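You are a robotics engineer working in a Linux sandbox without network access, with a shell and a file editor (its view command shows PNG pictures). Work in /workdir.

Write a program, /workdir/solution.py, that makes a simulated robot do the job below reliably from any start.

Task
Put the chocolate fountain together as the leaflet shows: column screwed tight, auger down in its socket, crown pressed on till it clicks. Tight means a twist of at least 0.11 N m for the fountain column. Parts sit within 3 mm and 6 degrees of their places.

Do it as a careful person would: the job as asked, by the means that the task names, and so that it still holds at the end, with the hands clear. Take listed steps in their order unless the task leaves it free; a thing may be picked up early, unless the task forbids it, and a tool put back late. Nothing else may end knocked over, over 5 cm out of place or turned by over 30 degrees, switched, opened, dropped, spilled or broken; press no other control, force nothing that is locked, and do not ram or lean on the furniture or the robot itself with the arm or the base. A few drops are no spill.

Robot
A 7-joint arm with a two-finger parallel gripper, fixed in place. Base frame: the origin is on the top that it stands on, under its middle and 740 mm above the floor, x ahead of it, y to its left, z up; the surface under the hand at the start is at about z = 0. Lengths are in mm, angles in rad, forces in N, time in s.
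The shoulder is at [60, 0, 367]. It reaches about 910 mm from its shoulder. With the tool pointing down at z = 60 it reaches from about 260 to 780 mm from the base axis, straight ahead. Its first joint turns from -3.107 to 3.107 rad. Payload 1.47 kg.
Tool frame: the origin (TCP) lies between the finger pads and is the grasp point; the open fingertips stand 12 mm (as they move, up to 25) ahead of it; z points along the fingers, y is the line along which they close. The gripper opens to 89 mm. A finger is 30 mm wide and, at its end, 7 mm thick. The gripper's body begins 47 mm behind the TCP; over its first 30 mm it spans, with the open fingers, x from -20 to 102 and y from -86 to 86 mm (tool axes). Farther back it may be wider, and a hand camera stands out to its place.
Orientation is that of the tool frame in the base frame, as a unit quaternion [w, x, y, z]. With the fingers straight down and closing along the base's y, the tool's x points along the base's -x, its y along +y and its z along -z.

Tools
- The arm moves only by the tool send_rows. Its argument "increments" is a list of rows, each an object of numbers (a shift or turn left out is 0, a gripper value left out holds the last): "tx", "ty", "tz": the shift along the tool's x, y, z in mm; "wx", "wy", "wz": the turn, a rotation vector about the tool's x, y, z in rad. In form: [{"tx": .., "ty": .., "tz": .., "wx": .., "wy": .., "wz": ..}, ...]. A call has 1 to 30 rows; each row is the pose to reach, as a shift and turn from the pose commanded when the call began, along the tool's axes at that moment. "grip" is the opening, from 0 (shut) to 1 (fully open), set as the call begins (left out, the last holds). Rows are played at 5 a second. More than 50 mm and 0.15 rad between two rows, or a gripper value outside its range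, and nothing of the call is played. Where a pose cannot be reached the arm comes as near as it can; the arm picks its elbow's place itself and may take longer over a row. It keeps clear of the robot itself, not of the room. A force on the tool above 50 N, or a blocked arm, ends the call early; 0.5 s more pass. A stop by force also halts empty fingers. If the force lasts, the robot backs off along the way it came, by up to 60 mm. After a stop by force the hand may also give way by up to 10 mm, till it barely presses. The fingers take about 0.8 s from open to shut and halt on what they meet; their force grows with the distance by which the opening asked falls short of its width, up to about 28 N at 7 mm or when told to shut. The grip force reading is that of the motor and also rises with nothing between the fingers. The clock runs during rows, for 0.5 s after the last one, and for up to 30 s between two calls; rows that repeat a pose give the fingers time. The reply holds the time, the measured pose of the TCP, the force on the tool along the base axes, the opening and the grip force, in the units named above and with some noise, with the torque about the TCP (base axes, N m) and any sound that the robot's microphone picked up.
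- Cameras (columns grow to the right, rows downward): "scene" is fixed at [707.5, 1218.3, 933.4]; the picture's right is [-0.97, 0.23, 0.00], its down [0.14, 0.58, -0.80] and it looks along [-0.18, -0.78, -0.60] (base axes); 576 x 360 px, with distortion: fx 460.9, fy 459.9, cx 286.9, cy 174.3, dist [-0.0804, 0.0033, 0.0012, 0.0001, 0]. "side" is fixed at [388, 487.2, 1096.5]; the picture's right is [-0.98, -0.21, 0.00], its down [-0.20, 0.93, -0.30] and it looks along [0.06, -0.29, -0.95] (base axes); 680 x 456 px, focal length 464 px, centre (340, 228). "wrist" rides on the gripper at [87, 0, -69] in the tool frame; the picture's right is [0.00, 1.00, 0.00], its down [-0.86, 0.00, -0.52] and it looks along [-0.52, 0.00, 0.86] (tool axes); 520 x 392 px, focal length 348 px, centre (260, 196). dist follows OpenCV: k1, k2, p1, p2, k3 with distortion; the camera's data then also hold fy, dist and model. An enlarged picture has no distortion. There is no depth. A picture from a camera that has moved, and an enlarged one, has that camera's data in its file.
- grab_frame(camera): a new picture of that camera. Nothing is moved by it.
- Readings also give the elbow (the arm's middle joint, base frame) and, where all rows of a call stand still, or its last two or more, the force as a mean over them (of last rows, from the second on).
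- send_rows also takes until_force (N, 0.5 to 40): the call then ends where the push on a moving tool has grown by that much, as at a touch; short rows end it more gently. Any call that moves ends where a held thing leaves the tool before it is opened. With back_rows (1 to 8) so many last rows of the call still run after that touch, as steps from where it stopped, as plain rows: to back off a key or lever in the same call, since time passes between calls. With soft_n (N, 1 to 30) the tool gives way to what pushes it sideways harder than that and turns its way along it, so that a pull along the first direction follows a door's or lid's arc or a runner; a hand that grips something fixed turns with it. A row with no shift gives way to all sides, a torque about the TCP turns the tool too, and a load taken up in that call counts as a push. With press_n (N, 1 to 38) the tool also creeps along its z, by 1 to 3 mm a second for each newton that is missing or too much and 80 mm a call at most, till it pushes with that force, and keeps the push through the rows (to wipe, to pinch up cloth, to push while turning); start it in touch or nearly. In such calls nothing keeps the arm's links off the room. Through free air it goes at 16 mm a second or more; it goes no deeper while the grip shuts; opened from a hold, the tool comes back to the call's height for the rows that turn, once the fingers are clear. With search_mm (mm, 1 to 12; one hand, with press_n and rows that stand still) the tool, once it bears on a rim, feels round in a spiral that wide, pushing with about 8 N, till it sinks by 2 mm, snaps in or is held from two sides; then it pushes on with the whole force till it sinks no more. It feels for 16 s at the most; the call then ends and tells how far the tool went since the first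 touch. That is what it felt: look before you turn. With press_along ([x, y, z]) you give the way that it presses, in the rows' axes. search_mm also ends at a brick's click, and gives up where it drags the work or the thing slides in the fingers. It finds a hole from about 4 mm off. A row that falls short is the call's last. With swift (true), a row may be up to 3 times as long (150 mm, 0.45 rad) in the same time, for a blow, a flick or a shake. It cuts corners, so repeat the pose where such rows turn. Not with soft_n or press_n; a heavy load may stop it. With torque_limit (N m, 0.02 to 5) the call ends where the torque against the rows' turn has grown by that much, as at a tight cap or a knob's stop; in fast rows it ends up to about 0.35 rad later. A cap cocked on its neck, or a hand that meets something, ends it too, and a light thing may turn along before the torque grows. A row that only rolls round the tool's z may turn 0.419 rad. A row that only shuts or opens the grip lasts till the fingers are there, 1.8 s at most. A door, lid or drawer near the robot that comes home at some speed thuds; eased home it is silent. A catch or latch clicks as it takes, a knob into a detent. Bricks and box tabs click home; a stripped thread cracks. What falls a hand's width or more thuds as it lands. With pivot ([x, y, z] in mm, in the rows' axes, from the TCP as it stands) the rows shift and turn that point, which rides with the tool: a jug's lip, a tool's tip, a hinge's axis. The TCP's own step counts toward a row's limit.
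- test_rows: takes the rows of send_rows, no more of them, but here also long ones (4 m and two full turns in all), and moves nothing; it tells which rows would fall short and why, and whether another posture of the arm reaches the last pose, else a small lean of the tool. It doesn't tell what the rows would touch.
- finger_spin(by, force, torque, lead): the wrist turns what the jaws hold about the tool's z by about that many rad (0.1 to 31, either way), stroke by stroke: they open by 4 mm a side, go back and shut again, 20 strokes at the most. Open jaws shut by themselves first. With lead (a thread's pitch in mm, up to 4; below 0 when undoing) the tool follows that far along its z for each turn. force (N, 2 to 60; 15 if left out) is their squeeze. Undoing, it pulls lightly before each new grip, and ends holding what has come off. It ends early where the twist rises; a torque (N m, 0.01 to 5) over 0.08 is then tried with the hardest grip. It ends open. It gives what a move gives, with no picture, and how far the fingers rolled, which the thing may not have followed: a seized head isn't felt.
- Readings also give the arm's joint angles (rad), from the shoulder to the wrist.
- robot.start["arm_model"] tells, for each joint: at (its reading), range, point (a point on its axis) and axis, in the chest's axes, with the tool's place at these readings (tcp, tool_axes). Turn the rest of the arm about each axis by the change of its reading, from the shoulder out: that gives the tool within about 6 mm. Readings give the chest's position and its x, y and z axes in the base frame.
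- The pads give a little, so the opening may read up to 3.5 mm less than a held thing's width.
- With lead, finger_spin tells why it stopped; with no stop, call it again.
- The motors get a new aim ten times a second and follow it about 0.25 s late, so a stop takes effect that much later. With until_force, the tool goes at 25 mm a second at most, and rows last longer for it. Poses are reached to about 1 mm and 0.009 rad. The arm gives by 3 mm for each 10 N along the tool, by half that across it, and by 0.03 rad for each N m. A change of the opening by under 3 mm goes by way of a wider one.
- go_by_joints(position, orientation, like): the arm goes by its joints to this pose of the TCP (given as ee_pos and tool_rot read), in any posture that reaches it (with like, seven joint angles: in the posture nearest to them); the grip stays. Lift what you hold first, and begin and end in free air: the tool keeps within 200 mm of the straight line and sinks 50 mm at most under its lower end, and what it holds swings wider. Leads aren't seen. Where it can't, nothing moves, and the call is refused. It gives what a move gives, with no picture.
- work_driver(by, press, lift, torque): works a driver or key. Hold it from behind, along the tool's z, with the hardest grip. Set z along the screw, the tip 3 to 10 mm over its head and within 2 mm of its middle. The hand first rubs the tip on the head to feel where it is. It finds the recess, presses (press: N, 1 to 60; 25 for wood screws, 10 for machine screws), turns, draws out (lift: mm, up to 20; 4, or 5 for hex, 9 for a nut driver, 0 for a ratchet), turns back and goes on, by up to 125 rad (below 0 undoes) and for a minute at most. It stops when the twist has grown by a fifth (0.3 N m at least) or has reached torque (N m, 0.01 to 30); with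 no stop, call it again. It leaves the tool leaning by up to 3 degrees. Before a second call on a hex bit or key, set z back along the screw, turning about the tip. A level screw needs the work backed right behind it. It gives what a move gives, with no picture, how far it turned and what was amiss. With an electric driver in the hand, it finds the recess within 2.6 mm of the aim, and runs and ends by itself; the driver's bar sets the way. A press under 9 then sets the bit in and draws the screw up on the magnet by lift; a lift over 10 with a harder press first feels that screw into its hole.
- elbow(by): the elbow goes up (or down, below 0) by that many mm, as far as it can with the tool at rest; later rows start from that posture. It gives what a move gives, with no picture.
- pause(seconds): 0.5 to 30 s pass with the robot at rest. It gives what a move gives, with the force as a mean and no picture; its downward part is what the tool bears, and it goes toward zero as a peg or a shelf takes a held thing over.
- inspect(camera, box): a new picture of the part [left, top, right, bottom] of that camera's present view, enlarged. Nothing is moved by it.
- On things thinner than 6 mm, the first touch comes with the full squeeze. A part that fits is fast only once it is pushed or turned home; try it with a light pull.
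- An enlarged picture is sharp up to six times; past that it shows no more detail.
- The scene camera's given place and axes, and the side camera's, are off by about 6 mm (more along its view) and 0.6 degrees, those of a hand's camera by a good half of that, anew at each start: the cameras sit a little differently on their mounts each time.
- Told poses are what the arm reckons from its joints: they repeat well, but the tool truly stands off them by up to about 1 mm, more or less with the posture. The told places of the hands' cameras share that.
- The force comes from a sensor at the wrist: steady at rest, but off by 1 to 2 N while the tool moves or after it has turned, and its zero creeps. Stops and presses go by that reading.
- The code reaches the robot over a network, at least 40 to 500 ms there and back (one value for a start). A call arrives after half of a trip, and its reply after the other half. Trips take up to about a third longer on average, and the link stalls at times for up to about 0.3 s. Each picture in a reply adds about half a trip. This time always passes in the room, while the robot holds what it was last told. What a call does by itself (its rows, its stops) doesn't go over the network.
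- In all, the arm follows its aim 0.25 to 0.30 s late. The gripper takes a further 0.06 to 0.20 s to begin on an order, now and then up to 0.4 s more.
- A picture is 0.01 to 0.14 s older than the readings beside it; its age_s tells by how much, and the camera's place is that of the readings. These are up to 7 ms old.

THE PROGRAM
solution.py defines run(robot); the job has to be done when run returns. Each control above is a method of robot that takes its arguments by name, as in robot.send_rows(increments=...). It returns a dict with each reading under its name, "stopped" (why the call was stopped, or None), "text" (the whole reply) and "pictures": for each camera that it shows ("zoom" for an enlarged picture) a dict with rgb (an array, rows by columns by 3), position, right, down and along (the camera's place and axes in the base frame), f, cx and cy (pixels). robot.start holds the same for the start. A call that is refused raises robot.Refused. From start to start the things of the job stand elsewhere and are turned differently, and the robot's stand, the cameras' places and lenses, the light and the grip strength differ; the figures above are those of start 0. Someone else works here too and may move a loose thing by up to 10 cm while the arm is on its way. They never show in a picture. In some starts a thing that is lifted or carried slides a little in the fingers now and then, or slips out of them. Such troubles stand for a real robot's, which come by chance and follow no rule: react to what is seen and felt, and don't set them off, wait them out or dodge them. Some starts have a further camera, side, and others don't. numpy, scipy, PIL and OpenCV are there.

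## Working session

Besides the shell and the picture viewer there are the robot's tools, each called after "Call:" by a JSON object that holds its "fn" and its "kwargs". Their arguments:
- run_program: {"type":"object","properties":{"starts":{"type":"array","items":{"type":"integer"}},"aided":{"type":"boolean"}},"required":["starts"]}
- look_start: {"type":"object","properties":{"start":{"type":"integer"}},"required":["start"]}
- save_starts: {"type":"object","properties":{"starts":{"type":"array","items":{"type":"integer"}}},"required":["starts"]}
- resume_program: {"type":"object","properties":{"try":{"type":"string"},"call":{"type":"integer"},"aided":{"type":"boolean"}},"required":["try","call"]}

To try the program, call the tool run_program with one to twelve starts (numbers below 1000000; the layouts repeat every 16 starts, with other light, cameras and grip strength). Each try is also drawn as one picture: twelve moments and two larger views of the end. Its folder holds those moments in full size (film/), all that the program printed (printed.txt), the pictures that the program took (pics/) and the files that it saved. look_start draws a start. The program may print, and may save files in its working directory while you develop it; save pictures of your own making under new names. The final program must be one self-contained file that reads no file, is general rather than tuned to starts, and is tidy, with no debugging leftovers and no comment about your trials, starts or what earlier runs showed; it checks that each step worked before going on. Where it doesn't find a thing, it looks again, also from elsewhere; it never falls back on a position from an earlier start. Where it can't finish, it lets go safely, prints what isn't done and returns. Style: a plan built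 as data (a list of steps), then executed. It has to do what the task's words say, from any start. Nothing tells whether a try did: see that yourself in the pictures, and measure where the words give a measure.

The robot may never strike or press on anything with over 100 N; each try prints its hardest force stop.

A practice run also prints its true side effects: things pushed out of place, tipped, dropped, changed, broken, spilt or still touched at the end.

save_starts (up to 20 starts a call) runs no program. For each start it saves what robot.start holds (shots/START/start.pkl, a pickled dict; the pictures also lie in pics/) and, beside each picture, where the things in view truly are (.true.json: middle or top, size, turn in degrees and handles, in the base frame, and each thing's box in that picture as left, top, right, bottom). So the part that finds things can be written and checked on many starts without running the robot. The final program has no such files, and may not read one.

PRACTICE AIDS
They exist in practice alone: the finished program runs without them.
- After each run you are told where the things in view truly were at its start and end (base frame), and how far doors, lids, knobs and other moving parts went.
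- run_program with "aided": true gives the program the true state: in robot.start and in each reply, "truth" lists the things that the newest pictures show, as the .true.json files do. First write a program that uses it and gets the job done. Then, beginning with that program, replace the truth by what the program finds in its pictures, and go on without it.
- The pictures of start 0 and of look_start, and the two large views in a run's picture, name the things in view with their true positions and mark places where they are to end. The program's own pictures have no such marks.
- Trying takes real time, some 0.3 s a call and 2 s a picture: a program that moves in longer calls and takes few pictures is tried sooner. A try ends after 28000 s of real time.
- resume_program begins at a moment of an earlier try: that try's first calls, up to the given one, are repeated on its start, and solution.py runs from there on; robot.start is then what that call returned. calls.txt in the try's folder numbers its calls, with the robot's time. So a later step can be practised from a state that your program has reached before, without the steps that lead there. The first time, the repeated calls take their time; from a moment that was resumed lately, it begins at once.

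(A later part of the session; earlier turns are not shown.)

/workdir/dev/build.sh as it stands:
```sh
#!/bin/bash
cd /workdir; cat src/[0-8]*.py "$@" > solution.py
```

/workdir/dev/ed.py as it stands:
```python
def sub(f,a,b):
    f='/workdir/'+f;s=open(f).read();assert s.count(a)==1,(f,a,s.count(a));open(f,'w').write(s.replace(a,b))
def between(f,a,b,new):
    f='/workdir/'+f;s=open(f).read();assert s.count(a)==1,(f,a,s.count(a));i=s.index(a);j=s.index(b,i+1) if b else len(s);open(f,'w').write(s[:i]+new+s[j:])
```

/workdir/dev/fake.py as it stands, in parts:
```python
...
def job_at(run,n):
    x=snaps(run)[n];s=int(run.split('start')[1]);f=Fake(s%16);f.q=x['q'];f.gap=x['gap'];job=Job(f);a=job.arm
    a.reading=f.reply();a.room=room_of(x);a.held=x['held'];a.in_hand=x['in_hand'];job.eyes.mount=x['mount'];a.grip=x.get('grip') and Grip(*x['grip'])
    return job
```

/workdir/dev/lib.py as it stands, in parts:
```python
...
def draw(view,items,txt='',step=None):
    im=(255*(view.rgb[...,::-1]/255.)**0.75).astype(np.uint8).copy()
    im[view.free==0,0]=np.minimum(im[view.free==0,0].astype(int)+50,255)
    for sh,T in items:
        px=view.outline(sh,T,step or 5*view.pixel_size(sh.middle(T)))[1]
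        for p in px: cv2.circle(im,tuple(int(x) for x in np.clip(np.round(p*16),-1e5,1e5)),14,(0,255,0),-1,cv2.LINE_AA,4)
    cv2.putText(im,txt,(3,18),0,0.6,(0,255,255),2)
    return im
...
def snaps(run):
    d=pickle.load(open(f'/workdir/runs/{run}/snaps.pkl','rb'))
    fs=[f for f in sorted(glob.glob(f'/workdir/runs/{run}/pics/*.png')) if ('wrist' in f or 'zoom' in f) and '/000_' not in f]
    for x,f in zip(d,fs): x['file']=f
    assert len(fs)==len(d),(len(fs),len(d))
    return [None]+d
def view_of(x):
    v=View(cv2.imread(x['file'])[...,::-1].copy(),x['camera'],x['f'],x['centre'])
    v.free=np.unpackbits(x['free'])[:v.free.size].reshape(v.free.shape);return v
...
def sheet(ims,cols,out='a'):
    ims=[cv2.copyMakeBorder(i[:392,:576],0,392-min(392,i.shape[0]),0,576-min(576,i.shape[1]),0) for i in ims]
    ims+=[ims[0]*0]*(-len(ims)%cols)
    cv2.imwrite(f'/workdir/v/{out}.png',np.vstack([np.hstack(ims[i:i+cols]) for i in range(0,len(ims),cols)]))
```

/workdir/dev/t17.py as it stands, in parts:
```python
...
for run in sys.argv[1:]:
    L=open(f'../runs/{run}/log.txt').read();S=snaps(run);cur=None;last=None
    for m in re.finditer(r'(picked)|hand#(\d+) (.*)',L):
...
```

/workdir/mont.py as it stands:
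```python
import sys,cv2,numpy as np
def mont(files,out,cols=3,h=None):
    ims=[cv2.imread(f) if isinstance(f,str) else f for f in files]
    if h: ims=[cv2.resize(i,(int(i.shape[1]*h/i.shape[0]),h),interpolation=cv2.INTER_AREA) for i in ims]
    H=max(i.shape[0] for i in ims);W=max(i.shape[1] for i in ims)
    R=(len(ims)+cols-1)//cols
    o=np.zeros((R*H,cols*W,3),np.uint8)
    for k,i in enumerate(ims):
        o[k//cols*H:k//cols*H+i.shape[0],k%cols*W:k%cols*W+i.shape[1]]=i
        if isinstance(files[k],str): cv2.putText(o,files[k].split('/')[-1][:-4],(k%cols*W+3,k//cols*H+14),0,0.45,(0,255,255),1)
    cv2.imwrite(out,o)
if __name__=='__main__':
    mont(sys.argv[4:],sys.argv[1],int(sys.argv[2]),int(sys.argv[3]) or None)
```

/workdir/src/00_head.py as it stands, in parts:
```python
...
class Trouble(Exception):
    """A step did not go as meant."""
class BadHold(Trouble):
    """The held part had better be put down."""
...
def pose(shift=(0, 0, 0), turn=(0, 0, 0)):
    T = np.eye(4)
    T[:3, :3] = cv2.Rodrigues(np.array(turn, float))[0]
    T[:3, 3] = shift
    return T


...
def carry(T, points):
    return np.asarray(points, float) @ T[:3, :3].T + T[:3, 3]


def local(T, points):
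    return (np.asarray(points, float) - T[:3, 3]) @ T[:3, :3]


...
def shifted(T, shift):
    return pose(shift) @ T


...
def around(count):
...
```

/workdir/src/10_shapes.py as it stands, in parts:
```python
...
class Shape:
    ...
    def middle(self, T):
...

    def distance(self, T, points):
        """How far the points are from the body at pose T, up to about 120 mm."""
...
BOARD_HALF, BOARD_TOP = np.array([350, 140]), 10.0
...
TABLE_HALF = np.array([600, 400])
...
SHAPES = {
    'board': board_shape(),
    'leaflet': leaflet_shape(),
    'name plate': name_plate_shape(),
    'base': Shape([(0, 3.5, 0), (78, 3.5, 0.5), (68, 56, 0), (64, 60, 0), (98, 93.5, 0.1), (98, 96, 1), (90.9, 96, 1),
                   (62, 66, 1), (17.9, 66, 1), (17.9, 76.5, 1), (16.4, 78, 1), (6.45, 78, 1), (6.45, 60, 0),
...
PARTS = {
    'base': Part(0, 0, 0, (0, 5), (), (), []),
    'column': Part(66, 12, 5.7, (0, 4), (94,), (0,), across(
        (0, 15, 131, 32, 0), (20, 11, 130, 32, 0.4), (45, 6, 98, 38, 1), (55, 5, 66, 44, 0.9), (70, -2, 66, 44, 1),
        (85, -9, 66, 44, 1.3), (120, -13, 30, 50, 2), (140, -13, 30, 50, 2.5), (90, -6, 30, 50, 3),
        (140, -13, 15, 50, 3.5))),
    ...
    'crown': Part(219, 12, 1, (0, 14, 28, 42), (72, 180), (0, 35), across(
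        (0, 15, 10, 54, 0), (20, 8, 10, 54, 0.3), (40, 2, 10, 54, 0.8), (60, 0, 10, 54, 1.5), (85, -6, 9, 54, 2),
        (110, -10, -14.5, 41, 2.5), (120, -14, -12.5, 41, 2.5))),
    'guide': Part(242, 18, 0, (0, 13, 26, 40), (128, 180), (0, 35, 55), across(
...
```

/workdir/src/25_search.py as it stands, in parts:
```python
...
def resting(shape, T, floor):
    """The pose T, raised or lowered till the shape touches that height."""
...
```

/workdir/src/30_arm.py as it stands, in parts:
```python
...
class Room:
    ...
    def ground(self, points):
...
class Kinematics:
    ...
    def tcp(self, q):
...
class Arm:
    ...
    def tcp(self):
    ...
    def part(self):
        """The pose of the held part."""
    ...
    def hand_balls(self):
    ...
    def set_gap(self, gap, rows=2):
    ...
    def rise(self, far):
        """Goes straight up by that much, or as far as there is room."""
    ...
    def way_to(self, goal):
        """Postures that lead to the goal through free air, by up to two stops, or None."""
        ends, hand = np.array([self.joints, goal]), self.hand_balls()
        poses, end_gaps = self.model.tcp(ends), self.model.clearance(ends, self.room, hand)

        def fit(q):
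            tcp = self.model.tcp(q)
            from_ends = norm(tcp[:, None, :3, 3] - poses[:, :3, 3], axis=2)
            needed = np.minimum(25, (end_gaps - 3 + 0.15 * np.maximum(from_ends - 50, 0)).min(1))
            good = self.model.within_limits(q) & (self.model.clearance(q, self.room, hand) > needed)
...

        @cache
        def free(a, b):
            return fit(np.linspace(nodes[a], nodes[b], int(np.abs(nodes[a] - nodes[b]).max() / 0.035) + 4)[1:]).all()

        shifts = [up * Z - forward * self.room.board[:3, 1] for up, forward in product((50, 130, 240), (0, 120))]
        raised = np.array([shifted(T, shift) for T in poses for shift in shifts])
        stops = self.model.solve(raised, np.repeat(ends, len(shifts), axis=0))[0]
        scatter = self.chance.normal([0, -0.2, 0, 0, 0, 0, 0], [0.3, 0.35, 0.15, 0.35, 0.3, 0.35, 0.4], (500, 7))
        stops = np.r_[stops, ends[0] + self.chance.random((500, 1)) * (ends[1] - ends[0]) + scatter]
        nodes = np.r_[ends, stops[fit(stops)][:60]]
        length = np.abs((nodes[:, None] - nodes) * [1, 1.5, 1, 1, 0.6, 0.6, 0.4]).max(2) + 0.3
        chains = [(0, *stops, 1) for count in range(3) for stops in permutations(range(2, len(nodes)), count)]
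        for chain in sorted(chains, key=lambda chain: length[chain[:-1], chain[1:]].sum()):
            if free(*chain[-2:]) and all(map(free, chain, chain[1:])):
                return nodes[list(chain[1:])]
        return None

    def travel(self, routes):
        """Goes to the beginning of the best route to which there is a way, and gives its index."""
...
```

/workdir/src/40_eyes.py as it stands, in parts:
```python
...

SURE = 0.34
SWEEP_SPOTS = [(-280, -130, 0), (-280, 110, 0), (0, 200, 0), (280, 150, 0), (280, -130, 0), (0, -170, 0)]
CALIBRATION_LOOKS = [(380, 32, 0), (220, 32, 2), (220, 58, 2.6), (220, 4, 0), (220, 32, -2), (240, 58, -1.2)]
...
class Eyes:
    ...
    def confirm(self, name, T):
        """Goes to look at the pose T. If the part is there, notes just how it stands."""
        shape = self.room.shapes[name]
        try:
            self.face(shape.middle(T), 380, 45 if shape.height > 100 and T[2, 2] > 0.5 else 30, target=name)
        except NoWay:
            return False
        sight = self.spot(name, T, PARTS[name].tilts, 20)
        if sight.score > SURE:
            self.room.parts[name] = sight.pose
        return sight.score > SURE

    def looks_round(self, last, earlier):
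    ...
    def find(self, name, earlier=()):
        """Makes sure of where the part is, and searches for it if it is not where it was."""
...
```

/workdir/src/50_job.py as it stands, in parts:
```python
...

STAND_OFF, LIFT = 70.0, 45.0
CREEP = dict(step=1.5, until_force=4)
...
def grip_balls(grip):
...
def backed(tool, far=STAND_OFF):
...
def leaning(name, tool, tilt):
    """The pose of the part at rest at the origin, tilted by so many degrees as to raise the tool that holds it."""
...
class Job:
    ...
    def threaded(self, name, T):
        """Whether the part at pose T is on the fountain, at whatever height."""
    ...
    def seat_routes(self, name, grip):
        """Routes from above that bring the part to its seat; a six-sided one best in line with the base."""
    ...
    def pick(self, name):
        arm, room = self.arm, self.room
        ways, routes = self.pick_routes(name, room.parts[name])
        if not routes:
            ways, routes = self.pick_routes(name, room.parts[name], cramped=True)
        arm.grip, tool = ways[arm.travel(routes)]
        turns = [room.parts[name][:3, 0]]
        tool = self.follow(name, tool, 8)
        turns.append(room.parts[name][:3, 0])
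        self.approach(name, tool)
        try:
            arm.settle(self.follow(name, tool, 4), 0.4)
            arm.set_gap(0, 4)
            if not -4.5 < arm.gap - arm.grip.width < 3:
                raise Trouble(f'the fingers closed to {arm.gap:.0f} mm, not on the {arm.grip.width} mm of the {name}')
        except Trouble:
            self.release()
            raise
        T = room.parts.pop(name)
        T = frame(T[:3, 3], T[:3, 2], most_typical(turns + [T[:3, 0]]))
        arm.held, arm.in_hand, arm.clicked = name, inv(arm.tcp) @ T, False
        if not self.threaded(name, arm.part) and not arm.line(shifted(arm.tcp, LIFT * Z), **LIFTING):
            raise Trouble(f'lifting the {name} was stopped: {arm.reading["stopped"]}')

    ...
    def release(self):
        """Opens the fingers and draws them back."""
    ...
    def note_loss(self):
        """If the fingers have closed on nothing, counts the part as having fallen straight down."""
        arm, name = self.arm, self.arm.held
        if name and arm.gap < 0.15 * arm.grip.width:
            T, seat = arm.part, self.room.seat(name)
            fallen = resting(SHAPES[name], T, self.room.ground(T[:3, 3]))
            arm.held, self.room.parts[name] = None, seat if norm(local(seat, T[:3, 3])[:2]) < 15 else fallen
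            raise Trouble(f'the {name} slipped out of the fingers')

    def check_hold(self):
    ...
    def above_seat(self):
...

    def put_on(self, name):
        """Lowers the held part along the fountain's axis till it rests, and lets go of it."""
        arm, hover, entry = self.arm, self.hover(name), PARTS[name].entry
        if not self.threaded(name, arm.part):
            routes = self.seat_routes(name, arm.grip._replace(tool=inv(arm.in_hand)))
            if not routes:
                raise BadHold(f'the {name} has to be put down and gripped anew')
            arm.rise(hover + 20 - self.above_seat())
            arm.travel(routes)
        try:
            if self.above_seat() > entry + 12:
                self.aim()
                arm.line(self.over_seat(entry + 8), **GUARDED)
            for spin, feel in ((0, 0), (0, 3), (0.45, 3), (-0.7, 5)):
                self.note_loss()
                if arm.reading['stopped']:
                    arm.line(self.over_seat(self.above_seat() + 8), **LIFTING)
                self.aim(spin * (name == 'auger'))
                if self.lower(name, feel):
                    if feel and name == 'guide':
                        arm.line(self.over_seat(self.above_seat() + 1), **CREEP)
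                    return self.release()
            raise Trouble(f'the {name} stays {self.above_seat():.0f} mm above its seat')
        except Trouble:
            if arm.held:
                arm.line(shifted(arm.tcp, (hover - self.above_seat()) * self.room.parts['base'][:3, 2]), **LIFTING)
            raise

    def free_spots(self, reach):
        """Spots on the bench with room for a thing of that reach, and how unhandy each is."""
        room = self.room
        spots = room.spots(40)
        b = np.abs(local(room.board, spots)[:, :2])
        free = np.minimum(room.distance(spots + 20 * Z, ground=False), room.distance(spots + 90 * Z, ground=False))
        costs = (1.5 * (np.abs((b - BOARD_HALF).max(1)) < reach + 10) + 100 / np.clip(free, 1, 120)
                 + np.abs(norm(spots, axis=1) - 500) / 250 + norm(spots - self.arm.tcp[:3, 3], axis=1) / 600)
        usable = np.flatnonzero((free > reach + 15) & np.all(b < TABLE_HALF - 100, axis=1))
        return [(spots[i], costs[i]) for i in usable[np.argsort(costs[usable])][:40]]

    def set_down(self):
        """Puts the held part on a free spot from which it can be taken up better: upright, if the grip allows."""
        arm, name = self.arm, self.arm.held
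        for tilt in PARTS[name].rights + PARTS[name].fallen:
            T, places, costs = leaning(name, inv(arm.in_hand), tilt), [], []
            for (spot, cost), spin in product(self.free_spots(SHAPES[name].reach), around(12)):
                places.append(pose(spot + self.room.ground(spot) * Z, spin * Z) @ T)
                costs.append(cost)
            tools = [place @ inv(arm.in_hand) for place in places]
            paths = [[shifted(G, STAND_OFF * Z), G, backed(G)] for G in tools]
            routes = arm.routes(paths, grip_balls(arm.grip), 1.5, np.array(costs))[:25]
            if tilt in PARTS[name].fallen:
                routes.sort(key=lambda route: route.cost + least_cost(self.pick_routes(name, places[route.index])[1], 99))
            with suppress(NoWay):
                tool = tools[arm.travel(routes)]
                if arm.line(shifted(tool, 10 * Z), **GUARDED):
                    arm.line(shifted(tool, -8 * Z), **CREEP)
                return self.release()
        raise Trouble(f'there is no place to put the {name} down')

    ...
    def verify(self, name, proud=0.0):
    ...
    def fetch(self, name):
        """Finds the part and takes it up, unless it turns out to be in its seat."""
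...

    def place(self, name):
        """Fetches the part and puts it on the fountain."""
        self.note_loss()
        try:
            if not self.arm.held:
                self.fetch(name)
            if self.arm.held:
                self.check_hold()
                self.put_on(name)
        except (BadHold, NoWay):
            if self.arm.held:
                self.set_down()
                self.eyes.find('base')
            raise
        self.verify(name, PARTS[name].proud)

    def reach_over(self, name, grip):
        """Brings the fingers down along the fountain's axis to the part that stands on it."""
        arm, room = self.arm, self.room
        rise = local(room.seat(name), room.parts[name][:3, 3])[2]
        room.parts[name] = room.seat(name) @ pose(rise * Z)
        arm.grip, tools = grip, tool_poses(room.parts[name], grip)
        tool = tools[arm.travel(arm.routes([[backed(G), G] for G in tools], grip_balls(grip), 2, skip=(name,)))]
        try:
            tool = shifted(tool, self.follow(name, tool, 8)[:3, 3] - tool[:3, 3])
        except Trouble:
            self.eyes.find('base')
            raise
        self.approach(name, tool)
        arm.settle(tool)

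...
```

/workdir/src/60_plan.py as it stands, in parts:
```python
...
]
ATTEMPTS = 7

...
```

```bash
cd /workdir/dev && cat > e1.py <<'E'
from ed import *
sub('src/50_job.py',"""            raise Trouble(f'the {name} slipped out of the fingers')
""","""            arm.set_gap(arm.grip.opening)
            raise Trouble(f'the {name} slipped out of the fingers')
""")
between('src/50_job.py',"    def put_on(self","        try:\n            if self.above_seat() > entry",'''    def bring_over(self, name):
        """Carries the held part low to a clear spot beside the fountain, and only there up and over it."""
        arm, shape = self.arm, SHAPES[name]
        routes = self.seat_routes(name, arm.grip._replace(tool=inv(arm.in_hand)))
        if not routes:
            raise BadHold(f'the {name} has to be put down and gripped anew')
        above = arm.model.tcp(routes[0].joints)[0]
        foot = carry(above, arm.in_hand[:3, 3])
        spots, costs = self.free_spots(shape.reach, foot)
        paths = [[shifted(above, spot + height * Z - foot) for height in np.linspace(CARRYING_HEIGHT, foot[2], 4)]
                 for spot in spots]
        with suppress(NoWay):
            arm.travel(arm.routes(paths, arm.hand_balls(), 25, costs))
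        arm.rise(self.hover(name) + 20 - self.above_seat())
        arm.travel(routes)

    def put_on(self, name):
        """Lowers the held part along the fountain's axis till it rests, and lets go of it."""
        arm, hover, entry = self.arm, self.hover(name), PARTS[name].entry
        if not self.threaded(name, arm.part):
            self.bring_over(name)
''')
sub('src/50_job.py',"STAND_OFF, LIFT = 70.0, 45.0","STAND_OFF, LIFT, CARRYING_HEIGHT = 70.0, 45.0, 70.0")
between('src/50_job.py',"    def free_spots","    def set_down",'''    def free_spots(self, reach, near):
        """Level spots on the bench with room for a thing of that reach, and how unhandy each is."""
        room = self.room
        spots = room.spots(40)
        b = np.abs(local(room.board, spots)[:, :2])
        free = np.minimum(room.distance(spots + 20 * Z, ground=False), room.distance(spots + 90 * Z, ground=False))
        from_hand, from_near = (norm(spots[:, :2] - point[:2], axis=1) for point in (self.arm.tcp[:3, 3], near))
        costs = (2 * (np.abs((b - BOARD_HALF).max(1)) < reach + 10) + 100 / np.clip(free, 1, 120)
                 + np.abs(norm(spots, axis=1) - 500) / 300 + from_hand / 500 + from_near / 400)
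        usable = np.flatnonzero((free > reach + 15) & np.all(b < TABLE_HALF - 100, axis=1))
        best = usable[np.argsort(costs[usable])][:40]
        return spots[best], costs[best]

''')
between('src/50_job.py',"        for tilt in PARTS[name].rights + PARTS[name].fallen:\n            T, places","            if tilt in PARTS[name].fallen","""        spots, costs = self.free_spots(SHAPES[name].reach, self.room.board[:3, 3])
        for tilt in PARTS[name].rights + PARTS[name].fallen:
            T = leaning(name, inv(arm.in_hand), tilt)
            places = [pose(spot + self.room.ground(spot) * Z, spin * Z) @ T for spot, spin in product(spots, around(12))]
            tools = [place @ inv(arm.in_hand) for place in places]
            paths = [[shifted(G, STAND_OFF * Z), G, backed(G)] for G in tools]
            routes = arm.routes(paths, grip_balls(arm.grip), 1.5, np.repeat(costs, 12))[:25]
""")
sub('src/50_job.py',"""                return self.release()
        raise Trouble(f'there is no place""","""                self.release()
                T = self.room.parts[name]
                T = T if tilt in PARTS[name].fallen else pose(SHAPES[name].middle(T))
                self.room.parts[name] = resting(SHAPES[name], T, self.room.ground(T[:3, 3]))
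                return
        raise Trouble(f'there is no place""")
between('src/50_job.py',"    def place(self","    def reach_over",'''    def place(self, name):
        """Fetches the part and puts it on the fountain."""
        try:
            if not self.arm.held:
                self.fetch(name)
            if self.arm.held:
                self.check_hold()
                self.put_on(name)
        except Trouble as trouble:
            self.note_loss()
            if self.arm.held and isinstance(trouble, (BadHold, NoWay)):
                self.set_down()
                self.eyes.find('base')
            raise
        self.verify(name, PARTS[name].proud)

''')
sub('src/60_plan.py',"ATTEMPTS = 7","ATTEMPTS = 10")
sub('src/10_shapes.py',"""        (0, 15, 10, 54, 0), (20, 8, 10, 54, 0.3), (40, 2, 10, 54, 0.8), (60, 0, 10, 54, 1.5), (85, -6, 9, 54, 2),
        (110""","""        (0, 15, 4, 54, 0), (0, 15, 10, 54, 0.8), (20, 8, 10, 54, 1), (40, 2, 10, 54, 1.3), (60, 0, 10, 54, 1.8),
        (85, -6, 9, 54, 2), (110""")
sub('src/40_eyes.py',"""        sight = self.spot(name, T, PARTS[name].tilts, 20)
        if sight.score > SURE:
            self.room.parts[name] = sight.pose
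        return sight.score > SURE
""","""        sight = self.spot(name, T, PARTS[name].tilts, 20)
        if sight.score > CERTAIN:
            self.room.parts[name] = sight.pose
        return sight.score > CERTAIN
""")
sub('src/40_eyes.py',"SURE = 0.34\n","SURE, CERTAIN = 0.34, 0.43\n")
E
python e1.py; cd ..; dev/build.sh dev/x_log.py; cd dev; cat > t15.py <<'E'
from fake import *
import re
# offline: bring_over from each pick of a run
for run in sys.argv[1:]:
    L=open(f'../runs/{run}/log.txt').read();o=[]
    for n in re.findall(r'picked.*\n.*hand#(\d+) True',L):
        job=job_at(run,int(n));a=job.arm;tr=[a.part[:3,3]];c=a.call
        def call(k,**kw): r=c(k,**kw);tr.append(a.part[:3,3]);return r
        a.call=call
        try: job.bring_over(a.held)
        except Trouble as e: print(e)
        print(run[4:],a.held,' '.join(str(local(a.room.board,p).round().astype(int)).replace(' ','_') for p in tr))
E
timeout 300 python t15.py 027_start109 027_start104 | sed 's/__*/ /g'
```

```text
start109 column [150 41 55] [ 89 165 154] [-140 -260 70] [-140 -260 130] [ 42 -139 127]
start109 auger [-164 74 55] [-164 74 85] [-140 -260 70] [-140 -260 250] [ 42 -154 261]
start109 large tier [-291 -133 56] [-291 -133 296] [ 42 -158 340] [ 42 -158 290]
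start109 medium tier [264 129 55] [140 20 70] [140 20 310] [ 54 31 354] [ 42 -157 290]
start109 small tier [215 -72 55] [180 20 70] [180 20 310] [ 58 30 361] [ 42 -158 290]
start109 crown [ 57 109 55] [60 60 70] [ 60 60 330] [-13 21 334] [ 42 -158 290]
start109 guide [ 213 -245 46] [ -18 -438 270] [-37 35 152] [180 20 70] [180 20 310] [ 42 -159 290]
start104 column [ 21 124 54] [-107 52 257] [ -20 -260 70] [ -20 -260 150] [ 2 -51 131]
start104 auger [-166 75 56] [-166 75 86] [ -60 -260 70] [ -60 -260 270] [ 2 -52 266]
start104 large tier [-359 -87 52] [-289 47 141] [ -60 -260 70] [ -60 -260 310] [ 1 -52 295]
start104 medium tier [338 73 54] [352 -85 162] [ 112 -385 220] [ 20 -260 70] [ 20 -260 310] [ 2 -51 295]
start104 small tier [ 198 -163 51] [ 20 -260 70] [ 20 -260 310] [ 2 -51 295]
start104 crown [-246 1 55] [ -20 -260 70] [ -20 -260 310] [ 2 -172 345] [ 2 -52 295]
start104 guide [170 -17 56] [180 60 70] [180 60 310] [ 1 -51 295]
```

```bash
cd /workdir/dev && cat > e1.py <<'E'
from ed import *
between('src/30_arm.py',"        scatter = self.chance","        chains = ","""        scatter = self.chance.normal([0, -0.2, 0, 0, 0, 0, 0], [0.3, 0.35, 0.15, 0.35, 0.3, 0.35, 0.4], (900, 7))
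        share, spread = self.chance.random((2, 900, 1))
        stops = np.r_[stops, ends[0] + share * (ends[1] - ends[0]) + (0.2 + spread) * scatter]
        nodes = np.r_[ends, stops[fit(stops)][:110]]
        length = np.abs((nodes[:, None] - nodes) * [1, 1.5, 1, 1, 0.6, 0.6, 0.4]).max(2) + 0.3
        if self.held:
            places = self.model.tcp(nodes)[:, :3, 3]
            length += norm((places[:, None] - places) / [200, 200, 100], axis=2)
""")
sub('src/30_arm.py','''"""Postures that lead to the goal through free air, by up to two stops, or None."""''','''"""Postures that lead to the goal through free air, by up to two stops, or None. A load goes a short way."""''')
sub('src/50_job.py',"self.hover(name) + 20 - self.above_seat()","self.hover(name) + 30 - self.above_seat()")
E
python e1.py; timeout 300 python t15.py 027_start109 027_start104 | sed 's/__*/ /g'; cd ..; dev/build.sh dev/x_log.py
```

```text
start109 column [150 41 55] [-197 -62 102] [-140 -260 70] [-140 -260 130] [ 42 -139 127]
start109 auger [-164 74 55] [-164 74 85] [-140 -260 70] [-140 -260 270] [ 42 -154 261]
start109 large tier [-291 -133 56] [-291 -133 316] [ 25 -137 324] [ 42 -158 290]
start109 medium tier [264 129 55] [140 20 70] [140 20 330] [ 42 -157 290]
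start109 small tier [215 -72 55] [180 20 70] [180 20 330] [ 42 -158 290]
start109 crown [ 57 109 55] [60 60 70] [ 60 60 330] [ 34 -36 313] [ 42 -158 290]
start109 guide [ 213 -245 46] [ 175 -323 74] [-158 -65 216] [180 20 70] [180 20 330] [ 42 -159 290]
start104 column [ 21 124 54] [-61 85 127] [-147 -54 170] [ -20 -260 70] [ -20 -260 150] [ 2 -51 131]
start104 auger [-166 75 56] [-166 75 86] [ -60 -260 70] [ -60 -260 290] [ 2 -52 266]
start104 large tier [-359 -87 52] [-243 -262 99] [ -60 -260 70] [ -60 -260 310] [ 1 -52 295]
start104 medium tier [338 73 54] [ 262 -168 160] [ 20 -260 70] [ 20 -260 310] [ 2 -51 295]
start104 small tier [ 198 -163 51] [ 20 -260 70] [ 20 -260 310] [ 2 -51 295]
start104 crown [-246 1 55] [ -20 -260 70] [ -20 -260 310] [-38 -77 305] [ 2 -52 295]
start104 guide [170 -17 56] [180 60 70] [180 60 310] [ 1 -51 295]
```

Call:
{"fn": "run_program", "kwargs": {"starts": [119,102,124,122,101,107]}}

```text
start 119: the program ran to its end; ended at 748 s after 478 calls; force stops 0; side effects: none; picture: runs/028_start119/film.png
truly, at the start (base frame, mm): fountain base middle [395.0, -284.0, 58.0], turned -180.0 degrees; fountain auger middle [560.0, -383.0, 110.0], turned -180.0 degrees; large fountain tier middle [726.0, -331.0, 28.0], turned -147.0 degrees; medium fountain tier middle [105.0, -458.0, 24.0], turned 19.0 degrees; small fountain tier middle [306.0, -59.0, 14.0], turned 66.0 degrees; auger guide middle [57.0, -298.0, 26.0], turned 13.0 degrees; fountain column middle [458.0, -597.0, 23.0], turned 175.0 degrees; fountain crown middle [484.0, -142.0, 15.0], turned 14.0 degrees
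truly, at the end (base frame, mm): fountain base middle [395.0, -284.0, 58.0], turned -180.0 degrees; fountain auger middle [395.0, -283.0, 170.0], turned 179.0 degrees; large fountain tier middle [395.0, -283.0, 136.0], turned 32.0 degrees; medium fountain tier middle [395.0, -283.0, 170.0], turned 139.0 degrees; small fountain tier middle [395.0, -284.0, 203.0], turned 34.0 degrees; auger guide middle [395.0, -283.0, 268.0], turned 60.0 degrees; fountain column middle [395.0, -284.0, 159.0], turned 145.0 degrees; fountain crown middle [395.0, -284.0, 244.0], turned 28.0 degrees
The fountain is put together.

start 102: the program ran to its end; ended at 1071 s after 595 calls; force stops 0; side effects: none; picture: runs/028_start102/film.png
truly, at the start (base frame, mm): fountain base middle [456.0, 163.0, 58.0], turned 135.0 degrees; fountain auger middle [692.0, 236.0, 110.0], turned -133.0 degrees; large fountain tier middle [666.0, 477.0, 26.0], turned -93.0 degrees; medium fountain tier middle [532.0, -86.0, 21.0], turned -82.0 degrees; small fountain tier middle [617.0, 50.0, 23.0], turned -20.0 degrees; auger guide middle [341.0, 28.0, 26.0], turned 150.0 degrees; fountain column middle [181.0, 207.0, 22.0], turned -132.0 degrees; fountain crown middle [511.0, 405.0, 15.0], turned 100.0 degrees; red work board middle [525.0, 167.0, 20.0], turned -133.0 degrees
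truly, at the end (base frame, mm): fountain base middle [455.0, 163.0, 58.0], turned 134.0 degrees; fountain auger middle [455.0, 162.0, 170.0], turned 73.0 degrees; large fountain tier middle [456.0, 163.0, 136.0], turned 149.0 degrees; medium fountain tier middle [456.0, 163.0, 170.0], turned 163.0 degrees; small fountain tier middle [456.0, 163.0, 203.0], turned 9.0 degrees; auger guide middle [455.0, 161.0, 268.0], turned -159.0 degrees; fountain column middle [455.0, 163.0, 159.0], turned -17.0 degrees; fountain crown middle [455.0, 163.0, 244.0], turned 54.0 degrees
Trying to set the column on the base: the column has to be put down and gripped anew.
Trying to put on the large tier: the large tier slipped out of the fingers.
Trying to put on the medium tier: the medium tier is no longer where it was seen.
Trying to put on the medium tier: the medium tier slipped out of the fingers.
The fountain is put together.

start 124: the program ran to its end; ended at 1291 s after 619 calls; force stops 0; side effects: none; picture: runs/028_start124/film.png
truly, at the start (base frame, mm): fountain base middle [361.0, -186.0, 55.0], turned -174.0 degrees; fountain auger middle [565.0, -380.0, 110.0], turned 180.0 degrees; large fountain tier middle [717.0, -287.0, 28.0], turned -159.0 degrees; medium fountain tier middle [75.0, -379.0, 26.0], turned -144.0 degrees; small fountain tier middle [192.0, -240.0, 24.0], turned 167.0 degrees; auger guide middle [174.0, -83.0, 16.0], turned 50.0 degrees; fountain column middle [508.0, -231.0, 93.0], turned -1.0 degrees; fountain crown middle [477.0, -422.0, 25.0], turned 147.0 degrees; red work board middle [400.0, -305.0, 20.0], turned 180.0 degrees; chocolate fountain leaflet middle [677.0, -576.0, 133.0], turned 180.0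 degrees
truly, at the end (base frame, mm): fountain base middle [364.0, -181.0, 55.0], turned -180.0 degrees; fountain auger middle [364.0, -170.0, 166.0], turned 53.0 degrees; large fountain tier middle [364.0, -174.0, 132.0], turned 31.0 degrees; medium fountain tier middle [364.0, -171.0, 166.0], turned -99.0 degrees; small fountain tier middle [364.0, -169.0, 199.0], turned -163.0 degrees; auger guide middle [364.0, -162.0, 263.0], turned 0.0 degrees; fountain column middle [364.0, -172.0, 155.0], turned 39.0 degrees; fountain crown middle [364.0, -165.0, 240.0], turned 104.0 degrees; red work board middle [400.0, -305.0, 20.0], turned 180.0 degrees
Trying to lower the auger into its socket: the auger slipped out of the fingers.
Trying to lower the auger into its socket: the auger is nowhere to be seen.
Trying to put on the large tier: the large tier slipped out of the fingers.
The fountain is put together.

start 122: the program ran to its end; ended at 801 s after 499 calls; force stops 0; side effects: none; picture: runs/028_start122/film.png
truly, at the start (base frame, mm): fountain base middle [552.0, 156.0, 58.0], turned -135.0 degrees; fountain auger middle [739.0, 202.0, 110.0], turned -135.0 degrees; large fountain tier middle [738.0, 407.0, 28.0], turned 168.0 degrees; medium fountain tier middle [684.0, 8.0, 22.0], turned 89.0 degrees; small fountain tier middle [400.0, 67.0, 24.0], turned -135.0 degrees; auger guide middle [479.0, -97.0, 26.0], turned -148.0 degrees; fountain column middle [322.0, -146.0, 83.0], turned 117.0 degrees; fountain crown middle [416.0, 236.0, 15.0], turned 58.0 degrees; red work board middle [569.0, 138.0, 20.0], turned -135.0 degrees
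truly, at the end (base frame, mm): fountain base middle [552.0, 156.0, 58.0], turned -135.0 degrees; fountain auger middle [552.0, 156.0, 170.0], turned -139.0 degrees; large fountain tier middle [551.0, 156.0, 136.0], turned 45.0 degrees; medium fountain tier middle [552.0, 156.0, 170.0], turned -154.0 degrees; small fountain tier middle [552.0, 156.0, 203.0], turned -138.0 degrees; auger guide middle [553.0, 156.0, 268.0], turned -74.0 degrees; fountain column middle [552.0, 156.0, 159.0], turned 131.0 degrees; fountain crown middle [552.0, 156.0, 244.0], turned 25.0 degrees
The fountain is put together.

start 101: the program ran to its end; ended at 887 s after 522 calls; force stops 0; side effects: none; picture: runs/028_start101/film.png
truly, at the start (base frame, mm): fountain base middle [350.0, 280.0, 58.0], turned 0.0 degrees; fountain auger middle [185.0, 380.0, 110.0], turned 0.0 degrees; large fountain tier middle [78.0, 378.0, 28.0], turned 157.0 degrees; medium fountain tier middle [641.0, 471.0, 22.0], turned -71.0 degrees; small fountain tier middle [672.0, 297.0, 24.0], turned -98.0 degrees; auger guide middle [394.0, 494.0, 16.0], turned -136.0 degrees; fountain column middle [529.0, 438.0, 93.0], turned 105.0 degrees; fountain crown middle [314.0, 128.0, 15.0], turned 2.0 degrees; chocolate fountain leaflet middle [30.0, 578.0, 133.0], turned -1.0 degrees; cherry cookie middle [271.0, 844.0, 419.0], turned -13.0 degrees; sweet bun middle [291.0, 857.0, 286.0]; chip cookie middle [360.0, 850.0, 419.0], turned 6.0 degrees; red work board middle [350.0, 305.0, 20.0], turned 0.0 degrees
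truly, at the end (base frame, mm): fountain base middle [350.0, 280.0, 58.0], turned 0.0 degrees; fountain auger middle [350.0, 280.0, 170.0], turned 54.0 degrees; large fountain tier middle [350.0, 280.0, 136.0], turned 178.0 degrees; medium fountain tier middle [350.0, 280.0, 170.0], turned 139.0 degrees; small fountain tier middle [350.0, 280.0, 203.0], turned -143.0 degrees; auger guide middle [350.0, 280.0, 268.0], turned 180.0 degrees; fountain column middle [350.0, 280.0, 159.0], turned -180.0 degrees; fountain crown middle [350.0, 280.0, 244.0], turned 47.0 degrees; red work board middle [350.0, 305.0, 20.0], turned 0.0 degrees
Trying to put on the large tier: the large tier slipped out of the fingers.
The fountain is put together.

start 107: the program ran to its end; ended at 790 s after 497 calls; force stops 0; side effects: none; picture: runs/028_start107/film.png
truly, at the start (base frame, mm): fountain base middle [438.0, -283.0, 58.0], turned 179.0 degrees; fountain auger middle [601.0, -386.0, 110.0], turned 179.0 degrees; large fountain tier middle [724.0, -329.0, 28.0], turned 99.0 degrees; medium fountain tier middle [117.0, -451.0, 22.0], turned -180.0 degrees; small fountain tier middle [276.0, -130.0, 19.0], turned 81.0 degrees; auger guide middle [154.0, -227.0, 26.0], turned 179.0 degrees; fountain column middle [259.0, -320.0, 93.0], turned 85.0 degrees; fountain crown middle [670.0, -191.0, 25.0], turned 152.0 degrees; red work board middle [438.0, -307.0, 20.0], turned 179.0 degrees
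truly, at the end (base frame, mm): fountain base middle [438.0, -282.0, 58.0], turned 179.0 degrees; fountain auger middle [438.0, -282.0, 170.0], turned 176.0 degrees; large fountain tier middle [439.0, -282.0, 136.0], turned 22.0 degrees; medium fountain tier middle [439.0, -282.0, 170.0], turned -46.0 degrees; small fountain tier middle [438.0, -283.0, 203.0], turned 105.0 degrees; auger guide middle [437.0, -281.0, 268.0], turned -176.0 degrees; fountain column middle [438.0, -282.0, 159.0], turned 134.0 degrees; fountain crown middle [438.0, -282.0, 244.0], turned 121.0 degrees; red work board middle [438.0, -308.0, 20.0], turned 179.0 degrees
Trying to put on the small tier: the small tier is no longer where it was seen.
The fountain is put together.
```

```bash
cd /workdir; for s in 102 107; do echo $s; grep -v "joints off" runs/028_start$s/log.txt | cut -c1-170 | awk '/== put on the auger guide/,/== take/' | grep -v "search\|call"; done; for s in 101 122 124; do echo $s; grep -v "joints off" runs/028_start$s/log.txt | cut -c1-170 | awk '/== lower the auger/,/== put on the large/' | grep -v "fount#\|== "; done
```

```text
102
 985.5  plate#122 [455.7 162.6   9.7] ax[0.1 0.1] t0.1 yaw134
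 991.5  spot#123 guide 0.74 [341.1  28.8  25.3] ax[-0.  -0.1] t0.1 yaw30 d [0.2 1.  0.7]
 995.3  spot#124 guide 0.74 [341.5  28.6  25.4] ax[-0.  -0.1] t0.1 yaw30 d [ 0.5 -0.2  0.1]
1002.4  spot#125 guide 0.65 [341.6  28.5  25.3] ax[ 0.  -0.2] t0.2 yaw30 d [ 0.1 -0.1 -0.2]
1007.4  picked guide None lean 20 gap 24.1
1008.7  hand#126 True 0.65 0.64 d [ 0.1 -0.3  0.3] [ 0.3  0.  -0.4] y-0.3 gap 24.1
1023.6  fount#127 True 0.46 d [-0.9 -0.4  0. ]
1025.3  hand#128 True 0.28 0.26 d [-0. -2. -0.] [ 0.9  0.  -2.3] y-2.3 gap 23.1
1032.4  fount#129 True 0.45 d [-0.  -0.1  0. ]
1034.1  hand#130 True 0.5 0.47 d [-0.2  0.7 -0.5] [-0.3  0.  -2. ] y-1.5 gap 23.1
1046.1  lower ('guide', 0) True 1.8
1067.1  measure#134 guide True [0.49, 0.56, 0.68, 0.71] 0.7 [-0.5  1.5 -0.3] ax[0.  0.1] t0.1 yaw7 base [455.6 162.5   9.8] ax[-0.   0.1] t0.1 yaw134
107
 717.6  plate#101 [ 438.1 -283.2   11.3] ax[-0.  0.] t0.0 yaw178
 722.9  spot#102 guide 0.71 [ 154.  -227.8   26. ] ax[-0.   0.1] t0.1 yaw-1 d [1.5 0.2 1.2]
 727.9  spot#103 guide 0.74 [ 155.2 -228.9   26.8] ax[-0.3  0.4] t0.5 yaw-1 d [ 1.2 -1.1  0.8]
 736.1  spot#104 guide 0.71 [ 155.3 -228.7   26.3] ax[-0.1  0.4] t0.4 yaw-1 d [ 0.   0.2 -0.4]
 743.3  picked guide None lean 20 gap 24.0
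 744.4  hand#105 True 0.69 0.68 d [-0.1  0.2 -0. ] [-0.   0.  -0.6] y0.0 gap 24.0
 751.9  fount#106 True 0.48 d [0.3 0.7 0. ]
 753.2  hand#107 True 0.48 0.47 d [-0.   0.1 -0. ] [-0.1  0.  -0.3] y0.1 gap 24.0
 758.8  fount#108 True 0.5 d [0.1 0.1 0. ]
 760.0  hand#109 True 0.46 0.45 d [-0.  -0.1 -0. ] [0.1 0.  0.1] y0.0 gap 24.0
 769.2  lower ('guide', 0) True 0.7
 787.5  measure#113 guide True [0.54, 0.55, 0.63, 0.67] 0.63 [ 0.9 -1.1 -0.3] ax[-0.1 -0.2] t0.2 yaw6 base [ 438.5 -283.1   11.3] ax[-0.1  0.1] t0.1 yaw178
101
 257.1  plate#31 [349.6 279.5   9.7] ax[0. 0.] t0.0 yaw-0
 261.8  spot#32 auger 0.52 [185.5 379.7 110.1] ax[ 0.5 -0.4] t0.7 yaw1 d [ 0.1 -0.2  0. ]
 265.3  spot#33 auger 0.54 [184.6 380.3 110.2] ax[ 0.4 -0.1] t0.4 yaw9 d [-0.9  0.6  0.1]
 276.3  spot#34 auger 0.46 [183.6 380.1 109.6] ax[ 0.1 -0. ] t0.1 yaw15 d [-1.  -0.1 -0.7]
 284.3  picked auger None lean 20 gap 12.5
 285.5  hand#35 True 0.46 0.42 d [ 0.1  0.3 -0. ] [-0.3  0.  -0.7] y-0.4 gap 12.5
 303.8  hand#37 True 0.42 0.42 d [0.  0.5 0. ] [-0.2 -0.  -0.3] y0.1 gap 12.5
 314.7  hand#39 True 0.42 0.39 d [ 0.1 -0.2 -0. ] [0.2 0.  0.2] y-0.1 gap 12.5
 344.7   call 170 send_rows stopped in row 16: TOUCH None [] [353.5, 283.7, 284.2] F [-1.2, -1.2, 0.0] M [0.03, 0.03, 0.0] gap 12.5 
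 344.7  lower ('auger', 0) False 13.9
 348.6  hand#41 True 0.26 0.17 d [-0.2  2.4  0.1] [ 0.6 -0.1  3.1] y2.3 gap 12.5
 356.6   call 179 send_rows stopped in row 8: TOUCH None [] [352.5, 284.0, 283.4] F [-0.6, -1.5, -0.5] M [-0.03, -0.01, 0.01] gap 12.5 
 377.3   call 180 send_rows None None [] [354.5, 283.8, 270.0] F [-6.9, -0.7, 5.3] M [-0.08, 0.22, 0.04] gap 12.5 
 377.3  lower ('auger', 3) True -0.3
 396.4  measure#45 auger True [0.63, 0.64, 0.6, 0.48] 0.5 [ 0.4 -0.2 -0.1] ax[-0.3 -0. ] t0.3 yaw58 base [349.8 280.4   9.5] ax[ 0.1 -0. ] t0.1 yaw-0
122
 265.7  plate#34 [551.9 157.2  10.2] ax[-0.  -0.1] t0.1 yaw72
 269.9  spot#35 auger 0.51 [739.8 201.2 110. ] ax[-0.5  0.1] t0.5 yaw-133 d [ 2.3 -0.5  0.1]
 275.4  spot#36 auger 0.46 [738.9 202.1 109.7] ax[-0.2 -0.3] t0.4 yaw-161 d [-0.9  0.9 -0.3]
 283.0  spot#37 auger 0.44 [738.2 201.5 109.5] ax[ 0.1 -0.1] t0.1 yaw-141 d [-0.6 -0.6 -0.3]
 290.4  picked auger None lean -20 gap 12.4
 291.5  hand#38 True 0.32 0.17 d [-0.1  0.4 -0. ] [-0.  -0.1 -0.1] y-0.4 gap 12.4
 305.9  hand#40 True 0.38 0.16 d [-0.   0.2 -0. ] [-0.  -0.  -0.1] y-0.3 gap 12.4
 315.7  hand#42 True 0.35 0.17 d [-0. -0.  0.] [ 0. -0.  0.] y-0.3 gap 12.4
 345.3   call 177 send_rows stopped in row 19: TOUCH None [] [545.6, 156.8, 282.8] F [0.1, 0.3, 0.5] M [0.02, -0.05, 0.0] gap 12.4 
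 345.3  lower ('auger', 0) False 12.1
 348.6  hand#44 True 0.24 0.13 d [ 0.  -1.3 -0. ] [ 0.4 -0.   0. ] y-1.6 gap 12.4
 355.4   call 186 send_rows stopped in row 8: TOUCH None [] [546.6, 156.8, 283.0] F [0.2, 1.0, 0.6] M [0.15, -0.05, 0.0] gap 12.4 
 372.6   call 187 send_rows None None [] [545.1, 158.3, 282.7] F [0.1, 0.5, 4.4] M [0.04, -0.06, 0.0] gap 12.4 
 372.6  lower ('auger', 3) False 12.1
 375.0  hand#46 True 0.21 0.12 d [-0.1  0.2 -0. ] [-0. -0.  0.] y-1.4 gap 12.4
 383.7   call 195 send_rows stopped in row 12: TOUCH None [] [545.9, 154.5, 270.0] F [-0.2, -0.1, 0.4] M [0.01, 0.0, 0.0] gap 12.4 
 383.7  lower ('auger', 3) True -0.6
 401.7  measure#50 auger True [0.62, 0.63, 0.55, 0.57] 0.62 [ 0.7  0.1 -0.1] ax[-0.2 -0.2] t0.3 yaw153 base [552.1 157.4  10.1] ax[ 0.  -0.2] t0.2 yaw72
124
 284.7  plate#31 [ 363.3 -185.5    6.6] ax[0.1 5. ] t5.0 yaw180
 289.7  spot#32 auger 0.56 [ 565.  -379.8  109.8] ax[-0.2  0.5] t0.5 yaw-179 d [ 0.8  0.7 -0.1]
 294.2  spot#33 auger 0.53 [ 565.  -380.7  109.2] ax[-0.1  0.3] t0.3 yaw-173 d [-0.  -0.9 -0.6]
 303.4  spot#34 auger 0.54 [ 565.2 -380.6  109.1] ax[-0.   0.2] t0.2 yaw-179 d [ 0.2  0.2 -0.1]
 312.5  picked auger None lean 20 gap 12.5
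 313.9  hand#35 True 0.56 0.56 d [ 0.  -0.3 -0.1] [ 0.   0.  -0.2] y0.3 gap 12.5
 322.9   call 145 send_rows stopped in row 7: the held thing left the tool thud [] [543.7, -27.9, 379.9] F [0.7, 1.8, 0.5] M [-0.27, 0.06, 0.12] gap 0.0 
 331.1  plate#36 [ 363.3 -185.5    6.6] ax[0.1 5. ] t5.0 yaw180
 336.7  spot#37 auger 0.07 [545.7  -7.7  99.9] ax[0.5 5.9] t5.9 yaw49 d [ 5.8 29.  -0.2]
 342.3  search auger (0, 3) 1 [(0.2, array([570.,  37., 100.])), (0.19, array([576.,  53.,  99.]))] 2s
 342.3  search auger (90,) 1 [(0.14, array([634., -39.,  12.])), (0.12, array([477., -28.,  15.]))] 9s
 383.2  search auger (0, 3) 6 [(0.23, array([  94., -148.,  109.])), (0.1, array([ 468., -573.,  102.]))] 7s
 395.0  spot#45 auger 0.10 [  64.2 -141.   108.5] ax[ 0.8 -2.3] t2.5 yaw58 d [-29.3   6.8  -0.3]
 395.0  search auger (90,) 6 [(0.12, array([553., -11.,  14.])), (0.08, array([ 564., -388.,   23.]))] 76s
 451.3  search auger (0, 3) 6 [(0.19, array([-127., -157.,  102.])), (0.17, array([ -69., -638.,   94.]))] 7s
 451.3  search auger (90,) 6 [(0.2, array([577.,  46.,  13.])), (0.11, array([858., -37.,  11.]))] 85s
 486.3  spot#52 auger 0.26 [583.5  63.2  11.3] ax[-24.  -51.8] t84.8 yaw147 d [ 6.2 17.2 -1.3]
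 490.6  plate#53 [ 363.3 -185.5    6.6] ax[0.1 5. ] t5.0 yaw180
 497.4  spot#54 auger 0.11 [541.4 -32.3 100. ] ax[2.8 4.6] t5.4 yaw84 d [ 1.6  4.4 -0. ]
 501.8  search auger (0, 3) 1 [(0.12, array([557., -26., 100.])), (0.12, array([687.,  -4., 101.]))] 2s
 501.8  search auger (90,) 1 [(0.16, array([441., -44.,  13.])), (0.15, array([432., -47.,  13.]))] 9s
 541.5  search auger (0, 3) 6 [(0.19, array([ 464., -413.,  111.])), (0.15, array([  95., -147.,  107.]))] 6s
 541.5  search auger (90,) 6 [(0.22, array([580.,  53.,  13.])), (0.12, array([ 234., -605.,   10.]))] 70s
 576.4  spot#62 auger 0.34 [582.2  59.4  11.6] ax[-23.4 -52.2] t87.2 yaw156 d [ 2.4  6.4 -1.2]
 604.7  search auger (0, 3) 6 [(0.18, array([ 251., -685.,  101.])), (0.15, array([ -70., -635.,   94.]))] 7s
 604.7  search auger (90,) 6 [(0.31, array([583.,  59.,   8.])), (0.08, array([840., -56.,  12.]))] 81s
 638.6  spot#69 auger 0.56 [583.1  56.8   8. ] ax[21.3 53.2] t90.0 yaw-22 d [ 0.1 -1.9  0.4]
 647.1  spot#70 auger 0.65 [582.4  59.1   9.1] ax[21.2 53.2] t90.9 yaw-23 d [-0.7  2.4  1.1]
 658.9  spot#71 auger 0.65 [582.6  59.7  10.2] ax[21.5 53.1] t90.9 yaw-23 d [0.2 0.5 1.2]
 668.0  picked auger None lean 80 gap 12.0
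 669.4  hand#72 True 0.56 0.45 d [ 0.6  0.2 -0.4] [0.  0.1 0.2] y-0.0 gap 12.0
 685.1  hand#74 True 0.53 0.53 d [ 0.  -0.4  0. ] [-0.5 -0.  -0.2] y-0.5 gap 12.0
 695.9  hand#76 True 0.49 0.49 d [0. 0. 0.] [-0.1 -0.   0. ] y-0.4 gap 12.0
 728.2   call 294 send_rows stopped in row 25: TOUCH None [] [367.2, -183.5, 263.0] F [0.5, -0.2, 1.1] M [-0.13, -0.02, 0.07] gap 12.0 
 728.2  lower ('auger', 0) True 0.8
 752.5  measure#80 auger True [0.72, 0.7, 0.64, 0.6] 0.67 [-0.7 -0.6  0. ] ax[-0.  -0.5] t0.5 yaw-122 base [ 363.1 -185.5    6.6] ax[0.2 5. ] t5.0 yaw180
```

```bash
cd /workdir/dev && cat > t15.py <<'E'
from lib import *
ims=[]
for run,ns in (('028_start122',[34,44]),('028_start124',[38,52]),('028_start107',[105,107]),('028_start101',[33,34,41])):
    S=snaps(run)
    for n in ns: ims.append(draw(view_of(S[n]),[],run[9:]+' %d'%n))
sheet(ims,3)
E
python t15.py
```

```text
(no output)
```

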